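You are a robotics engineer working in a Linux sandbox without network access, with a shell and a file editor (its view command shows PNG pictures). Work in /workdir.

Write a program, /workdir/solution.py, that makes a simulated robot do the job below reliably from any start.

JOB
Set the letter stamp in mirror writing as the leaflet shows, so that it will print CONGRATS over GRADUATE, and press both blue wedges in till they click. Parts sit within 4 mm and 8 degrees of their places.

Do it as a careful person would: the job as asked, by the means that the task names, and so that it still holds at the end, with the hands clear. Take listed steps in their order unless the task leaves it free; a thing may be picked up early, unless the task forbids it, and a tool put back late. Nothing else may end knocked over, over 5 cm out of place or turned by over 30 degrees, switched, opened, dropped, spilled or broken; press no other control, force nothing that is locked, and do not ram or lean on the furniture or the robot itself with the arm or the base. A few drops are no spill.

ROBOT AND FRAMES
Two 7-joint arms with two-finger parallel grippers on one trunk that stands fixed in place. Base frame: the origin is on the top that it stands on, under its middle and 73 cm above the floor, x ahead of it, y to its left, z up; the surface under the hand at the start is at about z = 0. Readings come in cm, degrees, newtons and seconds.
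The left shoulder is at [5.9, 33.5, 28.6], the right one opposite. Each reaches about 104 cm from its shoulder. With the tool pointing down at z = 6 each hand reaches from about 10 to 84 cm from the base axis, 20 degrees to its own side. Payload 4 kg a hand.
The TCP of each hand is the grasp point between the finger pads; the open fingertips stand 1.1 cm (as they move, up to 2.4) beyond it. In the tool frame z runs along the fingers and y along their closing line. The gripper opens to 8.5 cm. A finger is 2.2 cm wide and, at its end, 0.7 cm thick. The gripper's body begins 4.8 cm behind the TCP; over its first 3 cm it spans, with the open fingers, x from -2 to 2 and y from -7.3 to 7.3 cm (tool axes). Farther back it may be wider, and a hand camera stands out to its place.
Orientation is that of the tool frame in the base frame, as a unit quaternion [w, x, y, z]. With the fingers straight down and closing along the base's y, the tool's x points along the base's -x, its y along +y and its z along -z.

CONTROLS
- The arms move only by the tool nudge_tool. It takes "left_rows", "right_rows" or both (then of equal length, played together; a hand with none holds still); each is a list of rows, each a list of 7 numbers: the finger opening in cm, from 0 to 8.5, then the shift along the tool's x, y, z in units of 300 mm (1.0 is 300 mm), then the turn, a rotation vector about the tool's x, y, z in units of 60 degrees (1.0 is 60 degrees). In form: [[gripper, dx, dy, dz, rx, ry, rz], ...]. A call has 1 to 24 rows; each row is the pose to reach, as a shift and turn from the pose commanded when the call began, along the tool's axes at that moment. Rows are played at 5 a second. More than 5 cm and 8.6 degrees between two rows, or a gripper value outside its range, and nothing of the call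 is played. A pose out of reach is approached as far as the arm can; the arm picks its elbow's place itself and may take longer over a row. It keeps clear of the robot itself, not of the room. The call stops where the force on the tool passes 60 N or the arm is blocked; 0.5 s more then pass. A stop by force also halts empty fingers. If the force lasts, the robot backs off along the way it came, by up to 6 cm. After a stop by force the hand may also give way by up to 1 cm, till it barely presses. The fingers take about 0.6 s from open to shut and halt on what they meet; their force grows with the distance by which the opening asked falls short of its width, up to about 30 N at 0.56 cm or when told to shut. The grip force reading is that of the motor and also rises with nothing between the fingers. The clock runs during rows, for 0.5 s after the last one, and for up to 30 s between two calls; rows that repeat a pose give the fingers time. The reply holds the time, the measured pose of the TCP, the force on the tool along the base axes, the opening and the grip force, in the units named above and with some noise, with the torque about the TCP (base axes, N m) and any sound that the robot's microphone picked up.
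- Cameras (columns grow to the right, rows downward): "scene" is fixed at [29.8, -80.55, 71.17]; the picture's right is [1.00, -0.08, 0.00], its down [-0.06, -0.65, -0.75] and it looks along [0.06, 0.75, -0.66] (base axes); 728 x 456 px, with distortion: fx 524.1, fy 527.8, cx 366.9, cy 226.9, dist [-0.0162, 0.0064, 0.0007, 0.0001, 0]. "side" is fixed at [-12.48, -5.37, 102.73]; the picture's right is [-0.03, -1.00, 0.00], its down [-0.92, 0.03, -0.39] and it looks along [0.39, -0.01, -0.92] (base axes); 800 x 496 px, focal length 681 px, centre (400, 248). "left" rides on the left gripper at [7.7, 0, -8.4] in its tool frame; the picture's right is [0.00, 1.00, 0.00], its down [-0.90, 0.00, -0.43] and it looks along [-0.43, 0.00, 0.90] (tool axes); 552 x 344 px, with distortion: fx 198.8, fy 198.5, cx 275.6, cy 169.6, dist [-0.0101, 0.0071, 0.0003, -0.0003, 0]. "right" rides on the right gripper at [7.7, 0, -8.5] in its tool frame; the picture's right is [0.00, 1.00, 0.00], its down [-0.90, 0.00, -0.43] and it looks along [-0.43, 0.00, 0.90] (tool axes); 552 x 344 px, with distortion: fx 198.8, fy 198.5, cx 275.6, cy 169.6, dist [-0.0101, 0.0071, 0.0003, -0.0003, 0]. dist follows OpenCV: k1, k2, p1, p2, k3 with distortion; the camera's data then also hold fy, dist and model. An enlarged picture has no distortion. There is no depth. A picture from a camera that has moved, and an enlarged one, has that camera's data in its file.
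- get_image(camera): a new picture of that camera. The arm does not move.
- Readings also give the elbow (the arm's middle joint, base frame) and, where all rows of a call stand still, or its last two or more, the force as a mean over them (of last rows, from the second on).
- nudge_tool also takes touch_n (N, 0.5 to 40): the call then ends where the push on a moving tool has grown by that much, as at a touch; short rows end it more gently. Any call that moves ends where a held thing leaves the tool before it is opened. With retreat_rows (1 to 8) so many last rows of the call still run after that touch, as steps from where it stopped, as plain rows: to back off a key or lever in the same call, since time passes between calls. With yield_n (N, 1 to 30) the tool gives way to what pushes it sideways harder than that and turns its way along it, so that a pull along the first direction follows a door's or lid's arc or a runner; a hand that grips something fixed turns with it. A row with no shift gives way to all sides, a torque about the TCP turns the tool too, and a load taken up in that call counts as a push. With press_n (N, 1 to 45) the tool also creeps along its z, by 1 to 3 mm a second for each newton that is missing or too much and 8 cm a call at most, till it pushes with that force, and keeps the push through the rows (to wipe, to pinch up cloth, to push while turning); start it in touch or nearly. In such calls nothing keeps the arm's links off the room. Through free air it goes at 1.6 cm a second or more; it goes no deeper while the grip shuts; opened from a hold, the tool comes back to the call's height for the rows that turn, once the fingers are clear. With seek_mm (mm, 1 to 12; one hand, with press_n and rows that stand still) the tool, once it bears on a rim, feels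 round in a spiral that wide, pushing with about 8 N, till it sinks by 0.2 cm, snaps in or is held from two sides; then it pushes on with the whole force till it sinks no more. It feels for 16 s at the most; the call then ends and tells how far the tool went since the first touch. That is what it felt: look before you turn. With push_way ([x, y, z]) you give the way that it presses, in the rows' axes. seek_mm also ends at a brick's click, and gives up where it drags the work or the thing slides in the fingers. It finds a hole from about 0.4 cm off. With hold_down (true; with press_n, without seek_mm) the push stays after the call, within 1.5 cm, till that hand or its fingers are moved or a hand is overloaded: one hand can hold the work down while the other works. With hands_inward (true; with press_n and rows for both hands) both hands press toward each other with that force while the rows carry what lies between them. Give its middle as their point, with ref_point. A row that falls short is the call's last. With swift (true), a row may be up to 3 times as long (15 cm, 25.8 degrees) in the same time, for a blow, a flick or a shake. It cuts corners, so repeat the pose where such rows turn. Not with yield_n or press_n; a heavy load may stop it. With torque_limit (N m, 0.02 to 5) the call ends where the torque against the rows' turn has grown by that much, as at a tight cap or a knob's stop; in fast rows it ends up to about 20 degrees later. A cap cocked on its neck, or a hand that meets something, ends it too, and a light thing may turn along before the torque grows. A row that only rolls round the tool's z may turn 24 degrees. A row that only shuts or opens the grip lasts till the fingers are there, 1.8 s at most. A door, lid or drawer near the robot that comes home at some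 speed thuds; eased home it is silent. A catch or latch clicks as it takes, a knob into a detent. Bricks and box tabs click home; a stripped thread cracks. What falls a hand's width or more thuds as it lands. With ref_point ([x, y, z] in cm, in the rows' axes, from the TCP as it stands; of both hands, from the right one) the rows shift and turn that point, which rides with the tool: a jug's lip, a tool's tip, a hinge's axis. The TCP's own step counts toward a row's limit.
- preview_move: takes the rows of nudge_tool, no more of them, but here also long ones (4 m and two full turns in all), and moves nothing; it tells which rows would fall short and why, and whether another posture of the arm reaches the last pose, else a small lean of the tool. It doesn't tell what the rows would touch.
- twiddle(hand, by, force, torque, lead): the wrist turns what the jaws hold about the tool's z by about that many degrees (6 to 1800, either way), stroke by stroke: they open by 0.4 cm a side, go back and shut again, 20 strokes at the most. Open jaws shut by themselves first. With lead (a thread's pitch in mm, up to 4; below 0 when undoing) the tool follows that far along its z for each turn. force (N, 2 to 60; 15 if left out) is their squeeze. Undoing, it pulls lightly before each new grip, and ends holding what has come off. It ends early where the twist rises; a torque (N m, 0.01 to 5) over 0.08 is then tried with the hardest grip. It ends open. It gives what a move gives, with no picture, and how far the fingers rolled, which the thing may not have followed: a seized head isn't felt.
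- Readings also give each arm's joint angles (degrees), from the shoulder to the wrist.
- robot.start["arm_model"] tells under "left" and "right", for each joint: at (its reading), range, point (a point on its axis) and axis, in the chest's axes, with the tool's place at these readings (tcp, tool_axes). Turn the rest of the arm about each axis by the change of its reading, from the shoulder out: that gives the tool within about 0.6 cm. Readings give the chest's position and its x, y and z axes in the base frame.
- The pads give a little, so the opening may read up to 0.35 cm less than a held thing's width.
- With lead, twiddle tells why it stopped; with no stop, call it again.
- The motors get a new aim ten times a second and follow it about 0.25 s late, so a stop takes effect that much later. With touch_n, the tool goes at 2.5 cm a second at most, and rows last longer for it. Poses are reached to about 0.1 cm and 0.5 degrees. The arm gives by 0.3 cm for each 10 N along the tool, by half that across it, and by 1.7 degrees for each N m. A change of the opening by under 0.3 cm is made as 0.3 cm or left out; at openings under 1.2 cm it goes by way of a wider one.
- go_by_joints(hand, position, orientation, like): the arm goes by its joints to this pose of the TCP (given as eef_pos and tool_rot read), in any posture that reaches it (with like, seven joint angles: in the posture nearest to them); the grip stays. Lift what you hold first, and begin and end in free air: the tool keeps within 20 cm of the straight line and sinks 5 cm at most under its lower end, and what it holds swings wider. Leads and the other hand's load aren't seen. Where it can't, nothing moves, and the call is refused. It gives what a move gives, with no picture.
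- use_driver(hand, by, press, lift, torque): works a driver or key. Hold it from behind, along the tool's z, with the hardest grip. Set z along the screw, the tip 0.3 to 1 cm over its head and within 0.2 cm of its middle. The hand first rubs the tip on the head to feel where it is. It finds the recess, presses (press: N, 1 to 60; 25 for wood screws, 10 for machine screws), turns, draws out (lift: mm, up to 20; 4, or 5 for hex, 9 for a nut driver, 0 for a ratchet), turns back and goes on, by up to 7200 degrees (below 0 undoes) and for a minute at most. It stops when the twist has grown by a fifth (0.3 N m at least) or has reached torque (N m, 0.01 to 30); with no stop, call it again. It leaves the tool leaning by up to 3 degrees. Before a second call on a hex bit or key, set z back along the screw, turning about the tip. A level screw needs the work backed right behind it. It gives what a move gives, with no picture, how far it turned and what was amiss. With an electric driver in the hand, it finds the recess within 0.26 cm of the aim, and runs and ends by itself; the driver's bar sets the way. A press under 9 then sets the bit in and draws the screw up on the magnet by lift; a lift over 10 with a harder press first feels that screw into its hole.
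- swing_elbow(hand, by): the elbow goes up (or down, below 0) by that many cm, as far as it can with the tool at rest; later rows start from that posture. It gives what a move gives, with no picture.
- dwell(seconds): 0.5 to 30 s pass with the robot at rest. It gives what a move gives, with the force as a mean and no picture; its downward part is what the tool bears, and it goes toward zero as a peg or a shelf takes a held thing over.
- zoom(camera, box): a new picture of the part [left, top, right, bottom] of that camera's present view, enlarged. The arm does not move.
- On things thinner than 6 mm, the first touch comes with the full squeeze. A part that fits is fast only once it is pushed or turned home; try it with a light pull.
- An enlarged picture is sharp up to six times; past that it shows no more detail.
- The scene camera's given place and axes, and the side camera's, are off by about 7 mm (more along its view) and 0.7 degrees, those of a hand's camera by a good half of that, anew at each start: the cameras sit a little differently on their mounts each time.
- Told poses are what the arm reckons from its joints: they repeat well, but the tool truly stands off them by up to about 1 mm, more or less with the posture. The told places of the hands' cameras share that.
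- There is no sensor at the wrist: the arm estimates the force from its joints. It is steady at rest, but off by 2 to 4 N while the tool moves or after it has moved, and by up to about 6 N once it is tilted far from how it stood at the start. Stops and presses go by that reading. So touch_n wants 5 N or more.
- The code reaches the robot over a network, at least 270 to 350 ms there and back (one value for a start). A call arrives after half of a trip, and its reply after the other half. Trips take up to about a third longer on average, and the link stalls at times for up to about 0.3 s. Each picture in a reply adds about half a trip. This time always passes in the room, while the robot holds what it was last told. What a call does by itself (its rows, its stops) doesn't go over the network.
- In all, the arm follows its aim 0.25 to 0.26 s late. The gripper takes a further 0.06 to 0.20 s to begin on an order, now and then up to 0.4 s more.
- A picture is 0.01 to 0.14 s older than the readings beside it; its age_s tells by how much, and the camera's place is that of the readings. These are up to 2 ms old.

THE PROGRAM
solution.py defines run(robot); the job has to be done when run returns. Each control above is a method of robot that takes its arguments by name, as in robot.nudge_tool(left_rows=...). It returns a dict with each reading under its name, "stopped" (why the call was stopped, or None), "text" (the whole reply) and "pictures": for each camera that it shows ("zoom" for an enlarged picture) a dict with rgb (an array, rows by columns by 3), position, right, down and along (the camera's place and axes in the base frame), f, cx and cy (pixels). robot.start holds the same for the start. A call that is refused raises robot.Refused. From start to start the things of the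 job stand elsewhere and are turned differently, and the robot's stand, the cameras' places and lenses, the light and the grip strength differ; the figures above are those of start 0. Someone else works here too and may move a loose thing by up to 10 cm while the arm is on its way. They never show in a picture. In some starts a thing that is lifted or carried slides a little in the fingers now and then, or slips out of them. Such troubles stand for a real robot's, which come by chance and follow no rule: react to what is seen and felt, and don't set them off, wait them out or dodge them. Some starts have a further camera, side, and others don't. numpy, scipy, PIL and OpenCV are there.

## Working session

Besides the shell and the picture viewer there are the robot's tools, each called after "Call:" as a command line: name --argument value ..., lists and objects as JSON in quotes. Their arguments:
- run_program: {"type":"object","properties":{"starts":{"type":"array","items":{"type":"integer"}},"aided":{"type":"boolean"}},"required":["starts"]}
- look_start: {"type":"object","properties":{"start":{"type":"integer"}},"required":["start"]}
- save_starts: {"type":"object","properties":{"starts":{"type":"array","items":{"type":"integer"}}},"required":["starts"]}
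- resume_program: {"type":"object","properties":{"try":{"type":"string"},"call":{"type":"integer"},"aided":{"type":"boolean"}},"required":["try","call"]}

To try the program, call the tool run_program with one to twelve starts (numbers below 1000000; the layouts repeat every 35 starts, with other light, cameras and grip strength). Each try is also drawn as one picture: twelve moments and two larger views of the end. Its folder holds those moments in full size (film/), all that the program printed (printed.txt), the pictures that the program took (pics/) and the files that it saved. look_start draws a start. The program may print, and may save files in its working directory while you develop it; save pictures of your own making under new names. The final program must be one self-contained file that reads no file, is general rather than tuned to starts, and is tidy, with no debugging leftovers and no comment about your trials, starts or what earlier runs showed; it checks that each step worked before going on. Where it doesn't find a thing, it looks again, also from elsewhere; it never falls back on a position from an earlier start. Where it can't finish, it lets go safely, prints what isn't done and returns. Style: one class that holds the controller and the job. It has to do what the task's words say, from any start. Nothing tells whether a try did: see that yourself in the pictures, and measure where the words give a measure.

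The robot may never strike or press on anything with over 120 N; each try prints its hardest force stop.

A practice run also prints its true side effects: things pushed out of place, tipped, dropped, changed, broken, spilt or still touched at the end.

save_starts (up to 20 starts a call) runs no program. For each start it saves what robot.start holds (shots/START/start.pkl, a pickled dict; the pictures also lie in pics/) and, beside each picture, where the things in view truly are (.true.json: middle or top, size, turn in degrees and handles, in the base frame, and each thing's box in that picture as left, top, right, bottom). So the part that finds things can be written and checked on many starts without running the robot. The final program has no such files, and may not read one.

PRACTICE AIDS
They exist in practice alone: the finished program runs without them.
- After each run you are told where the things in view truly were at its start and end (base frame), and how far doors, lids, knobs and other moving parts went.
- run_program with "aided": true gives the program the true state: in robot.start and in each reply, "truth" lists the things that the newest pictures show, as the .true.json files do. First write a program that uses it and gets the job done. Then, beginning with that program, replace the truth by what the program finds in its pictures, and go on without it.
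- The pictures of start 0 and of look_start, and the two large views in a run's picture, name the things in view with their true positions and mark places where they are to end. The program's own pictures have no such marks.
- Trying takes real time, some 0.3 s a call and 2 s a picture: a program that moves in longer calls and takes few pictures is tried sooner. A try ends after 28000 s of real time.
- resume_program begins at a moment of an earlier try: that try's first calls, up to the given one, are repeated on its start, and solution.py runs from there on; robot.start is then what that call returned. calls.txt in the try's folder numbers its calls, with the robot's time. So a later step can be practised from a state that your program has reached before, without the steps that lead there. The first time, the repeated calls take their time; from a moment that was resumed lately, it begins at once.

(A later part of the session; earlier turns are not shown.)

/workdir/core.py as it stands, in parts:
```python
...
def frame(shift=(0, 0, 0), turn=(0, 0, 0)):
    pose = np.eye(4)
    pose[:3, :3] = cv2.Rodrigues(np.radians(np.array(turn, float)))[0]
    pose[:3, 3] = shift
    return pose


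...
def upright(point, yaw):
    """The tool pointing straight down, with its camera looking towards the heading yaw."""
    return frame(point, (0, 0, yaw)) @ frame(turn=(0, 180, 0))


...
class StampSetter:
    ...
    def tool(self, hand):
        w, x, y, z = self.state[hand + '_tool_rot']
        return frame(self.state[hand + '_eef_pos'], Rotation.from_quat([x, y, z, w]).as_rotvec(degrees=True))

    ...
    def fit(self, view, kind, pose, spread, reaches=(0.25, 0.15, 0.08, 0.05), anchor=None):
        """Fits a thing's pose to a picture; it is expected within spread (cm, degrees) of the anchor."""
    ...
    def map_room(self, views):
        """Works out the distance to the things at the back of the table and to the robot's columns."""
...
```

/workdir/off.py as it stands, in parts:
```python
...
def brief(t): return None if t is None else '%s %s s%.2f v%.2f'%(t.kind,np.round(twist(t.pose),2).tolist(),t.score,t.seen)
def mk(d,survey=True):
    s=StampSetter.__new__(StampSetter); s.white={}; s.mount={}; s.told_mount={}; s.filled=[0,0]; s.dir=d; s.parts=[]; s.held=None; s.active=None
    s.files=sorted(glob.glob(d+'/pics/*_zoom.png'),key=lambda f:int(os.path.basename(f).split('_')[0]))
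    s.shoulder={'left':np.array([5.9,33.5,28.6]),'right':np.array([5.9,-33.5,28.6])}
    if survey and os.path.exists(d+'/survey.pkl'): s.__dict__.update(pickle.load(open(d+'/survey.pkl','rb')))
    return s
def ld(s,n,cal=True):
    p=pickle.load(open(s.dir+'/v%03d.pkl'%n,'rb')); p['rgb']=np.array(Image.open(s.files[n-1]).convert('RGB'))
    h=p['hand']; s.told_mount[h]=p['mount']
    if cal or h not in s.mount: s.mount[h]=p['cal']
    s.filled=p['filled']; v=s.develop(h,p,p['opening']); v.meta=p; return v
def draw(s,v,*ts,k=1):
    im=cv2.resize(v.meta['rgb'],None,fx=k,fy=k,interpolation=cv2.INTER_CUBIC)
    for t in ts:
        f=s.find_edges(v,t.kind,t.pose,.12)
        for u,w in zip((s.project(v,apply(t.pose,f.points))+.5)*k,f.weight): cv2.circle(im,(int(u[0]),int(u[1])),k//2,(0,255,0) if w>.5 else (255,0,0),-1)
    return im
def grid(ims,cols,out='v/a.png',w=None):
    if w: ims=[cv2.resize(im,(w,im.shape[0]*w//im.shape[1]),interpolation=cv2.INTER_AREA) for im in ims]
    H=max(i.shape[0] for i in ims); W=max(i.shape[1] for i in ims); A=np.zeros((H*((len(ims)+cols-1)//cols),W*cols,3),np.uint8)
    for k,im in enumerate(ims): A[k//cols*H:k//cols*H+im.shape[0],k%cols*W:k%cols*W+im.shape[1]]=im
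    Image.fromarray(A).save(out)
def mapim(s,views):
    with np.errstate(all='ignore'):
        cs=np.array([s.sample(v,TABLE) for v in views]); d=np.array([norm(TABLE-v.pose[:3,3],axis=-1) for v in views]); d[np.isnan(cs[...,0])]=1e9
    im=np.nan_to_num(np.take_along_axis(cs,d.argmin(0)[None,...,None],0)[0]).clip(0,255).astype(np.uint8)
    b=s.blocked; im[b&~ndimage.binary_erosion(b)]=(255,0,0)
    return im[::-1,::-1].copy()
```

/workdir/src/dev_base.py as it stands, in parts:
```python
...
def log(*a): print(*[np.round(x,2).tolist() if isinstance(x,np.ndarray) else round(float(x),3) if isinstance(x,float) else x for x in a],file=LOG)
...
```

Call:
resume_program --try "011_start0" --call 263

```text
start 0: the program ran to its end; ended at 399 s after 12 calls; force stops 0; side effects: none; picture: runs/013_start0/film.png
truly, at the start (base frame, cm): stamp holder middle [34.7, 3.5, 1.2], turned -90.0 degrees; letter c tile middle [43.2, 20.7, 1.1], turned 89.0 degrees; letter o tile middle [43.1, 5.1, 1.2], turned -153.0 degrees; letter n tile middle [21.6, 12.2, 1.3], turned 92.0 degrees; letter g tile middle [38.2, -11.5, 1.3], turned -88.0 degrees; letter r tile middle [43.0, -27.8, 1.2], turned -69.0 degrees; letter a tile middle [26.9, -9.9, 1.3], turned -73.0 degrees; letter t tile middle [24.1, -22.9, 1.3], turned 24.0 degrees; letter s tile middle [21.8, -14.2, 1.3], turned -130.0 degrees; letter g tile middle [46.3, -19.2, 0.9], turned 31.0 degrees; letter r tile middle [25.8, -28.2, 1.3], turned 151.0 degrees; letter a tile middle [23.2, -3.1, 1.3], turned 160.0 degrees; letter d tile middle [26.3, 9.8, 1.3], turned 146.0 degrees; letter u tile middle [19.9, 15.8, 1.1], turned -83.0 degrees; letter a tile middle [23.4, 2.4, 1.3], turned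 45.0 degrees; letter t tile middle [33.3, 30.8, 1.3], turned 47.0 degrees
truly, at the end (base frame, cm): stamp holder middle [34.8, 3.4, 1.2], turned -90.0 degrees; letter c tile middle [37.0, -3.7, 2.2], turned -90.0 degrees; letter o tile middle [37.0, -1.9, 2.2], turned 90.0 degrees; letter n tile middle [37.0, -0.1, 2.2], turned 90.0 degrees; letter g tile middle [37.0, 1.7, 2.2], turned -90.0 degrees; letter r tile middle [37.0, 3.5, 2.2], turned -90.0 degrees; letter a tile middle [37.0, 5.3, 2.2], turned -90.0 degrees; letter t tile middle [37.0, 7.1, 2.2], turned -90.0 degrees; letter s tile middle [37.1, 8.9, 2.2], turned -90.0 degrees; letter g tile middle [46.3, -19.2, 0.9], turned 31.0 degrees; letter r tile middle [33.1, -25.3, 1.3], turned 151.0 degrees; letter a tile middle [23.2, -3.1, 1.3], turned 160.0 degrees; letter d tile middle [26.3, 9.8, 1.3], turned 146.0 degrees; letter u tile middle [19.9, 15.8, 1.1], turned -83.0 degrees; letter a tile middle [23.4, 2.4, 1.3], turned 45.0 degrees; letter t tile middle [33.3, 30.8, 1.3], turned 47.0 degrees
clock: 383.0
left_eef_pos: [36.85, 11.05, 5.43]
left_tool_rot: [0.001, -0.705, 0.709, -0.001]
left_wrist_force: [0.0, -1.4, 0.0]
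left_wrist_torque: [0.46, 0.08, 0.15]
left_grip_width: 0.0
left_grip_force: 24.4
left_joint angles: [19.1, 35.2, -22.5, 118.1, 25.5, 31.1, 30.3]
left_elbow: [28.9, 25.72, 63.1]
right_eef_pos: [22.1, -5
8 [ 0.07  0.04  0.09  0.22 -0.32 -0.27] [-0.4, -2.7, 7.1] None ["left joints allow a turn about the tool's z of: [190.0, -290.0]"] ["left joints allow a turn about the tool's z of", 'pictures']
12 [ 0.1   0.04  0.07  0.06 -0.15 -0.27] [-1.6, -1.8, 12.3] None ["left joints allow a turn about the tool's z of: [190.0, -290.0]"] ["left joints allow a turn about the tool's z of", 'pictures']
16 [ 0.09  0.04 -0.01  0.22 -0.32 -0.11] [-0.7, -1.3, 16.2] None ["left joints allow a turn about the tool's z of: [190.0, -290.0]", 'heard: snap'] ["left joints allow a turn about the tool's z of", 'heard', 'pictures']
20 [ 0.09  0.03 -0.01  0.06 -0.15 -0.27] [-2.9, -0.4, 21.7] None ["left joints allow a turn about the tool's z of: [190.0, -290.0]"] ["left joints allow a turn about the tool's z of", 'pictures']
26 [ 0.11  0.06 -0.02  0.3  -0.23 -0.27] [-2.2, 0.0, 25.9] None ["left joints allow a turn about the tool's z of: [190.0, -290.0]"] ["left joints allow a turn about the tool's z of", 'pictures']
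32 [ 0.12  0.09 -0.03  0.38 -0.32 -0.36] [-3.5, 1.1, 33.2] None ["left joints allow a turn about the tool's z of: [190.0, -290.0]"] ["left joints allow a turn about the tool's z of", 'pictures']
40 [ 0.17  0.1  -0.03  0.38 -0.32 -0.36] [-4.7, 2.0, 40.2] None ["left joints allow a turn about the tool's z of: [190.0, -290.0]"] ["left joints allow a turn about the tool's z of", 'pictures']
```

```bash
cd /workdir; cat > t.py <<'E'
from off import *
s=mk('runs/011_start0'); N=len(s.files)
for p in s.parts:
    if p.score<.8: print(brief(p))
V=[ld(s,n,False) for n in range(1,7)]; s.map_room(V); ims=[mapim(s,V)]
L=open('runs/011_start0/log.txt').read().split('\n')
ns=[int(L[i-1].split()[1]) for i,l in enumerate(L) if l.startswith('grip')]
G=frame((-.3,0,-.72+.85+2.4))@upright((0,0,0),0)
for n,k in ((ns[2],'N'),(ns[3],'G')):
    v=ld(s,n); t=s.fit(v,k,v.tool@inv(G),(0.02, 0.1, 0.02, 1, 3, 1), (0.15, 0.1, 0.06, 0.04)); ims.append(draw(s,v,t))
grid(ims,3)
E
python3 t.py
```

```text
T [57.85, -43.13, 1.01, 14.64, -9.07, 55.57] s0.46 v0.77
G [54.02, -43.37, 1.0, 5.53, 17.13, 168.26] s0.46 v1.00
```

View /workdir/v/a.png

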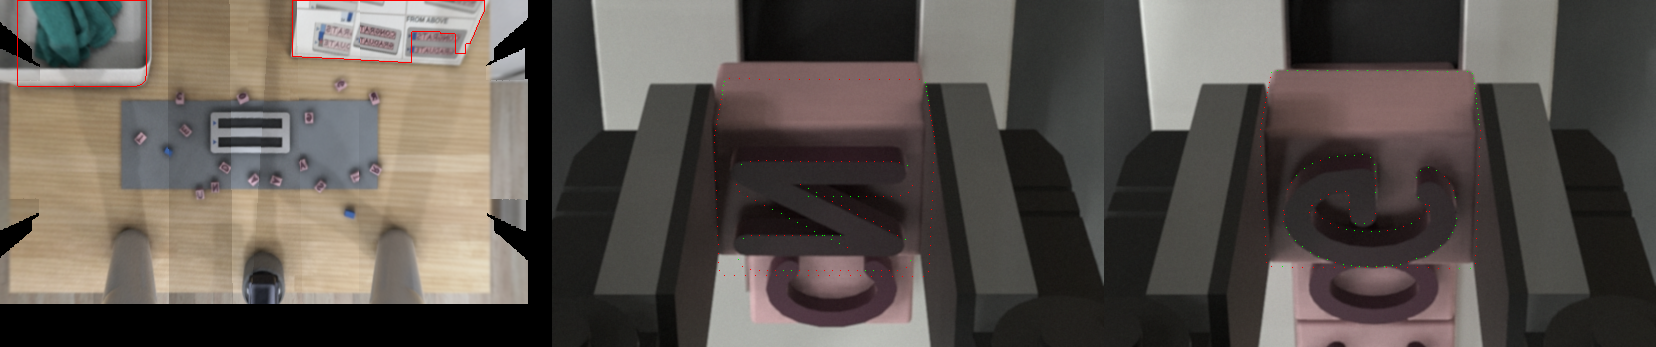

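```bash
cd /workdir && ls . src runs && wc -l src/* && cat build.sh && cat src/a_head.py src/b_move.py
```

```text
.:
__pycache__
ba0.py
ba1.py
ba1w.py
ba1w2.py
build.sh
cal0.pkl
col0.py
common.py
core.py
explore_base.py
geo.py
hand0.py
let0.py
let1.py
letters.pkl
mont.py
off.py
pics
runs
shots
solution.py
src
start0
t.py
t_see.py
v

runs:
002_start0
004_start3
005_start0
006_start0
007_start0
008_start1
008_start11
008_start20
008_start24
008_start26
008_start5
009_start0
010_start0
011_start0
012_start0
013_start0

src:
a_head.py
b_move.py
c_see.py
d_survey.py
dev_base.py
dev_ins.py
dev_survey.py
dev_wedge.py
e_job.py
motion0.py
  189 src/a_head.py
  161 src/b_move.py
  251 src/c_see.py
  131 src/d_survey.py
   58 src/dev_base.py
   32 src/dev_ins.py
    4 src/dev_survey.py
   16 src/dev_wedge.py
  249 src/e_job.py
   64 src/motion0.py
 1155 total
#!/bin/bash
cd /workdir/src
cat a_head.py b_move.py c_see.py d_survey.py $(ls e_*.py 2>/dev/null) > ../core.py
if [ -n "$1" ]; then cat ../core.py dev_base.py "$@" > ../solution.py; else cat ../core.py z_run.py > ../solution.py; fi
python3 -m py_compile ../solution.py
"""Sets the letter stamp in mirror writing and locks both rows with their wedges.

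Lengths are in cm and angles in degrees. A pose is a 4 x 4 matrix in the base frame. The holder's
frame lies in the middle of its top, with the blue triangles at -x and the first row at +y. A part's
frame lies in the middle of its body and is parallel to the holder's once the part is set.
"""
import functools
import itertools
from collections import Counter
from types import SimpleNamespace

import cv2
import numpy as np
from numpy.linalg import inv, norm
from scipy import ndimage
from scipy.spatial import ConvexHull
from scipy.spatial.transform import Rotation


def frame(shift=(0, 0, 0), turn=(0, 0, 0)):
    pose = np.eye(4)
    pose[:3, :3] = cv2.Rodrigues(np.radians(np.array(turn, float)))[0]
    pose[:3, 3] = shift
    return pose


def turn_of(pose):
    return Rotation.from_matrix(pose[:3, :3]).as_rotvec(degrees=True)


def twist(pose):
    return np.r_[pose[:3, 3], turn_of(pose)]


def apply(pose, points):
    return np.asarray(points, float) @ pose[:3, :3].T + pose[:3, 3]


def unit(vectors):
    return vectors / np.maximum(norm(vectors, axis=-1, keepdims=True), 1e-9)


def lattice(*axes):
    return np.stack(np.meshgrid(*axes, indexing='ij'), -1).astype(float)


def upright(point, yaw):
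    """The tool pointing straight down, with its camera looking towards the heading yaw."""
    return frame(point, (0, 0, yaw)) @ frame(turn=(0, 180, 0))


def raised(pose, height):
    return frame((0, 0, height)) @ pose


def arc(x, y, rx, ry, start, end):
    return [(x + rx * np.cos(a), y + ry * np.sin(a)) for a in np.radians(np.linspace(start, end, 30))]


def edge(start, end, way, layer, gap):
    """Rows of point, direction, the way in which the picture's layer gets darker, and that layer."""
    start, end = np.array(start, float), np.array(end, float)
    count = max(2, round(norm(end - start) / gap))
    points = start + np.outer((np.arange(count) + 0.5) / count, end - start)
    return np.c_[points, np.tile(np.r_[unit(end - start), way, layer], (count, 1))]


def block(*levels):
    """A convex body through rectangles, each given by its half sides and its height."""
    return ConvexHull([(a * x, b * y, z) for x, y, z in levels for a in (1, -1) for b in (1, -1)])


def glyph(*strokes):
    """A mirrored letter as a coarse picture of the tile's face and as points round its outline."""
    ink = np.zeros((240, 180), np.uint8)
    for stroke in strokes:
        points = (np.array(stroke) * (-100, 100) + (89.5, 119.5)) * 16
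        cv2.polylines(ink, [points.round().astype(np.int32)], False, 1, 27, shift=4)
    rims = []
    for contour in cv2.findContours(ink, cv2.RETR_LIST, cv2.CHAIN_APPROX_NONE)[0]:
        points = (contour[:, 0] - (89.5, 119.5)) / 100
        along = unit(np.roll(points, -5, 0) - np.roll(points, 5, 0))
        rims.append(np.c_[points, along][::9])
    face = cv2.GaussianBlur(ink.astype(float), (0, 0), 5)[15:226:14, 13:168:14].T
    return SimpleNamespace(face=unit(face.mean() - face.ravel()), rim=np.vstack(rims))


SIDE = {'left': 1, 'right': -1}
FACE_TINT, BLUE, PINKNESS, BLUENESS = range(4)

ROWS = ('CONGRATS', 'GRADUATE')
WEDGE = 'wedge'
SYMMETRIC = ('O', 'N', 'S', WEDGE)
GLYPHS = {
    'A': glyph([(-.526, -.8), (0, .8), (.526, -.8)], [(-.35, -.324), (.35, -.324)]),
    'C': glyph(arc(.033, 0, .545, .8, 47.5, 312.5)),
    'D': glyph([(-.461, -.8), (-.461, .8), *arc(-.154, 0, .659, .8, 90, -90), (-.461, -.8)]),
    'E': glyph([(.44, .8), (-.45, .8), (-.45, -.8), (.44, -.8)], [(-.45, 0), (.3, 0)]),
    'G': glyph([*arc(0, 0, .527, .8, 52, 329), (.49, -.083), (.034, -.083)]),
    'N': glyph([(-.476, -.8), (-.476, .8), (.476, -.8), (.476, .8)]),
    'O': glyph(arc(0, 0, .535, .8, 0, 360)),
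    'R': glyph([(-.451, -.8), (-.451, .8), *arc(.028, .382, .433, .418, 90, -90), (-.451, -.036)],
               [(0, -.036), (.486, -.8)]),
    'S': glyph(arc(0, .4, .471, .4, 25.5, 268) + arc(0, -.4, .471, .4, 88, -154.5)),
    'T': glyph([(-.52, .8), (.52, .8)], [(0, .8), (0, -.8)]),
    'U': glyph([(-.478, .8), *arc(0, -.3, .478, .5, 180, 360), (.478, .8)]),
}

# Half sizes of the things, and the heights of a letter's top and of the holder's top.
TILE_HALF = np.array([0.9, 1.2, 0.72])
WEDGE_HALF = np.array([0.7, 1.2, 0.72])
HOLDER_HALF = np.array([9.8, 4.8, 0.75])
SLOT_HALF = np.array([8.02, 1.228])
LETTER_TOP = 0.98
HOLDER_TOP = 1.8
ROW_Y = (2.25, -2.25)
TRIANGLE_X = -8.85
SLOT_DEPTH = 0.58
PITCH = 1.805
WEDGE_X = -7.22
TILE_BODY = block((0.885, 1.185, 0.705), (0.885, 1.185, -0.705))
WEDGE_BODY = block((0.695, 1.195, 0.715), (0.695, 1.195, -0.27), (0.47, 1.1, -0.715))
FACE = lattice(np.linspace(-0.77, 0.77, 12), np.linspace(-1.05, 1.05, 16), [0.85]).reshape(-1, 3)

# The hand camera's whole picture, and the part of the table that is mapped.
PICTURE = np.array([552, 344])
CELL = 0.25
TABLE = lattice(np.arange(-8, 68, CELL), np.arange(-66, 66, CELL), [0])[:, :, 0]
STATIONS = (6, 23, 40)

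# Roll, lean and shift of the tool about the holder; the last ones stand in for any that can't be had.
CALIBRATION_VIEWS = ((70, 0, (-4, 10, -24)), (70, 0, (-4, -10, -14)), (135, -20, (-6, 0, -13)),
                     (190, 20, (-6, 0, -20)), (270, 0, (-4, 10, -14)), (270, 0, (-4, -10, -24)),
                     (200, 0, (0, 8, -24)), (160, 0, (-6, -8, -17)), (110, 15, (-6, 0, -18)))

# What stands at the back of the table is taken to be as high as the tub and to rise like the leaflet.
TUB_HEIGHT = 10.5
TUB_FLARE = 0.8
LEAFLET_SLOPE = 3.0

# Scores of a fit, finger openings, and how far the wrist is behind the grasp point.
SURE, DOUBTFUL = 0.8, 0.45
WIDE = 8.5
WRIST = 31.0
TIP = 2.4
SPARE = (0.9, 0.5)
GRIP_HEIGHT = 0.85
HOVER = 4.5
LIFT = 3.0
LEAD = 0.25
GENTLE = 10


def half_size(kind):
    return WEDGE_HALF if kind == WEDGE else TILE_HALF


def name(kind):
    return 'a wedge' if kind == WEDGE else f'the letter {kind}'


def hand_boxes(opening):
    """The hand as boxes in the tool frame, each by its lowest and highest corner; fingers first."""
    pad, tip = opening / 2, np.sqrt(5.7 ** 2 - (opening / 2 - 0.5) ** 2) - 3.2
    finger = [((-1.1, pad, tip - 3.8), (1.1, pad + 0.7, tip)),
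              ((-1.1, pad + 0.7, tip - 4.4), (1.1, pad + 1.35, tip - 0.7)),
              ((-1.5, pad, tip - 6.4), (1.5, pad + 3.2, tip - 4.2)),
              ((-1.9, 0, -8.6), (1.9, min(pad + 4.2, 7.3), -4.8))]
    boxes = finger + [((x0, -y1, z0), (x1, -y0, z1)) for (x0, y0, z0), (x1, y1, z1) in finger]
    return np.array(boxes + [((-0.9, -7, -8.2), (0.9, 7, -6)), ((-5.6, -2, -12.4), (-3, 2, -8.5)),
                             ((3.5, -1.6, -12.5), (9.8, 1.6, -8.2)), ((3, -4.8, -17), (7.7, 4.8, -14)),
                             ((-3.8, -2, -34), (3.8, 2, -9)), ((-2, -3.8, -34), (2, 3.8, -9))])


@functools.cache
def hand_points(opening):
    """Points over the hand's surface, closest together on the fingertips."""
    points = []
    for low, high in hand_boxes(opening):
        gap = 0.3 if high[2] > 0 else 1.0 if low[2] > -20 else 2.0
        grid = lattice(*[np.linspace(a, b, int(np.ceil((b - a) / gap)) + 1) for a, b in zip(low, high)])
        points.append(grid[((grid == low) | (grid == high)).any(-1)])
    return np.vstack(points)


class Trouble(Exception):
    """A step that could not be done."""


class StampSetter:
    """The controller and the job."""

    def __init__(self, robot):
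        self.robot = robot
        self.state = dict(robot.start)
        self.aim = {hand: self.tool(hand) for hand in SIDE}
        self.opening = dict.fromkeys(SIDE, WIDE)
        self.shoulder = {hand: np.add(robot.start['arm_model'][hand]['point'][1], robot.start['chest position'])
                         for hand in SIDE}
        self.told_mount = {hand: inv(self.aim[hand]) @ self.camera_pose(robot.start['pictures'][hand])
                           for hand in SIDE}
        self.mount = dict(self.told_mount)
        self.white = {}
        self.room = None
        self.holder = None
        self.parts = []
        self.filled = [0, 0]
        self.active = None
        self.held = None

    # ------------------------------------------------------------------ moving

    def tool(self, hand):
        w, x, y, z = self.state[hand + '_tool_rot']
        return frame(self.state[hand + '_eef_pos'], Rotation.from_quat([x, y, z, w]).as_rotvec(degrees=True))

    def rows(self, hand, poses):
        steps = [twist(inv(self.aim[hand]) @ pose) / (30, 30, 30, 60, 60, 60) for pose in poses]
        return {hand + '_rows': [[float(self.opening[hand]), *map(float, step)] for step in steps]}

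    def play(self, hand, poses, **options):
        """Takes the tool through the poses; tells whether it got to the last one."""
        for first in range(0, len(poses), 20):
            batch = poses[first:first + 20]
            self.state.update(self.robot.nudge_tool(**self.rows(hand, batch), **options))
            error = twist(inv(batch[-1]) @ self.tool(hand))
            if self.state['stopped'] or norm(error[:3]) > 0.8 or norm(error[3:]) > 2.5:
                self.aim[hand] = self.tool(hand)
                return False
            self.aim[hand] = batch[-1]
        return True

    @staticmethod
    def line(start, end, stride=4.9, angle=8.5):
        turn, shift = turn_of(inv(start) @ end), end[:3, 3] - start[:3, 3]
        count = max(1, int(np.ceil(max(norm(shift) / stride, norm(turn) / angle))))
        return [frame(shift * k / count) @ start @ frame(turn=turn * k / count) for k in range(1, count + 1)]

    def move(self, hand, goal, stride=2.0, **options):
        """Moves the tool in a straight line."""
        return self.play(hand, self.line(self.aim[hand], goal, stride), **options)

    def set_fingers(self, hand, opening):
        self.opening[hand] = opening
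        self.play(hand, [self.aim[hand]] * 2)
        return self.state[hand + '_grip_width']

    def to_polar(self, hand, pose):
        """Radius, heading, height, roll and lean of a tool pose about the arm's own column.

        The roll runs from 0 to 360 over the range of the last joint."""
        offset = pose[:2, 3] - self.shoulder[hand][:2]
        heading = np.degrees(np.arctan2(offset[1], offset[0]))
        local = frame(turn=(0, 0, -heading)) @ pose
        lean = unit(np.cross((0, 0, -1), local[:3, 2])) * np.degrees(np.arccos(np.clip(-local[2, 2], -1, 1)))
        x, y = -(frame(turn=-lean) @ local)[:2, 0]
        return np.array([norm(offset), heading, pose[2, 3], SIDE[hand] * np.degrees(np.arctan2(y, x)) % 360, *lean[:2]])

    def from_polar(self, hand, polar):
        radius, heading, height, roll, *lean = polar
        return (frame((*self.shoulder[hand][:2], 0), (0, 0, heading)) @ frame((radius, 0, height), (*lean, 0))
                @ upright((0, 0, 0), SIDE[hand] * roll))

    def sweep(self, hand, corners):
        """Tool poses along a path whose corners are given in polar form."""
        poses = [self.from_polar(hand, corners[0])]
        for start, end in itertools.pairwise(corners):
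            change = end - start
            length = norm((change[0], np.radians(change[1]) * max(start[0], end[0]), change[2]))
            angle = abs(change[1] + SIDE[hand] * change[3]) + norm(change[4:])
            count = max(1, int(np.ceil(max(length / 4.5, angle / 8))))
            for k in range(1, count + 1):
                poses += self.line(poses[-1], self.from_polar(hand, start + change * k / count))
        return poses[1:]

    def route(self, hand, goal, start=None):
        """The shortest of several paths through free air to a pose, or None."""
        first, last = self.to_polar(hand, self.aim[hand] if start is None else start), self.to_polar(hand, goal)
        if start is None:
            first[3] += 360 * round((180 - self.state[hand + '_joint angles'][6] - first[3]) / 360)
        paths = [[first, last]]
        for height in (0, 13, 20):
            up = [np.r_[polar[:2], max(polar[2], height), polar[3:]] for polar in (first, last)]
            paths.append([first, *up, last])
            for x, y in itertools.product((30, 24), (0, 12, -12, 24, -24)):
                hub = self.to_polar(hand, upright((x, y, max(up[0][2], up[1][2])), 0))[:3]
                paths.append([first, up[0], np.r_[hub, first[3:]], np.r_[hub, last[3:]], up[1], last])
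        paths.sort(key=lambda path: np.sum(norm(np.diff(path, axis=0)[:, :3] * (1, 0.7, 2), axis=1)))
        opening = self.held.width if self.held else self.opening[hand]
        ends = [self.from_polar(hand, polar) for polar in (first, last)]
        needed = min(1.0, self.clearance(ends, opening) - 0.1)
        reach = min(0, *(self.reach(hand, pose) for pose in ends)) - 0.1
        for path in paths:
            corners = [b for a, b in itertools.pairwise([None] + path) if a is None or norm(a - b) > 1e-6]
            poses = self.sweep(hand, corners * (1 if len(corners) > 1 else 2))
            if (min(self.reach(hand, pose) for pose in poses) > reach
                    and self.clearance(poses, opening) > needed):
                return poses
        return None

    def in_reach(self, hand, *stretches):
        """Asks the robot whether the arm can follow these stretches of poses."""
        poses = [part[k] for part in stretches for k in range(len(part) - 1, -1, -(len(part) // 18 + 1))[::-1]]
        try:
            return 'fall short' not in self.robot.preview_move(**self.rows(hand, poses))['text']
        except self.robot.Refused:
            return False

    def travel(self, hand, goal):
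        """Takes a hand through free air to a pose."""
        self.use(hand)
        poses = self.route(hand, goal)
        return poses is not None and self.play(hand, poses)

    def use(self, hand):
        """Parks the other arm, if that one was at work."""
        other, self.active = self.active, hand
        if other not in (hand, None):
            side = SIDE[other]
            poses = self.route(other, upright((22, 58 * side, 25), 177 * side))
            if poses is None or not self.play(other, poses):
                self.active = other
                raise Trouble(f'the {other} arm could not be parked')

    def reach(self, hand, pose):
        """How many cm the wrist is inside the range that the arm can give it."""
        distance = norm(apply(pose, (0, 0, -WRIST)) - self.shoulder[hand])
        return min(distance - 25.5, 71.5 - distance)

    def clearance(self, poses, opening, ignore=None):
        """The least free room round the hand at these poses; below 0 it would touch something."""
        if self.room is None:
            return 9.0
        points = np.vstack([apply(pose, hand_points(opening)) for pose in poses])
        cells = (points - (*TABLE[0, 0, :2], 0)) / (2 * CELL)
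        least = ndimage.map_coordinates(self.room, cells.T, order=1, mode='nearest').min() - 0.8
        points = points[points[:, 2] < 5]
        boxes = [(part.pose, WEDGE_HALF) if part.kind == WEDGE else
                 (part.pose @ frame((0, 0, 0.06)), TILE_HALF + (0, 0, 0.06))
                 for part in self.parts if part is not ignore]
        if ignore is not self.holder:
            boxes.append((self.holder.pose @ frame((0, 0, -HOLDER_HALF[2])), HOLDER_HALF))
            boxes += [(self.place(row, index) @ frame((0, 0, 0.06)), TILE_HALF + (0, 0, 0.06))
                      for row, count in enumerate(self.filled) for index in range(count)]
        for pose, half in boxes:
            near = points[norm(points - pose[:3, 3], axis=1) < norm(half) + 1.5]
            beyond = abs(apply(inv(pose), near)) - half
            least = np.min(norm(np.maximum(beyond, 0), axis=1) + np.minimum(beyond.max(1), 0), initial=least)
        return least
```

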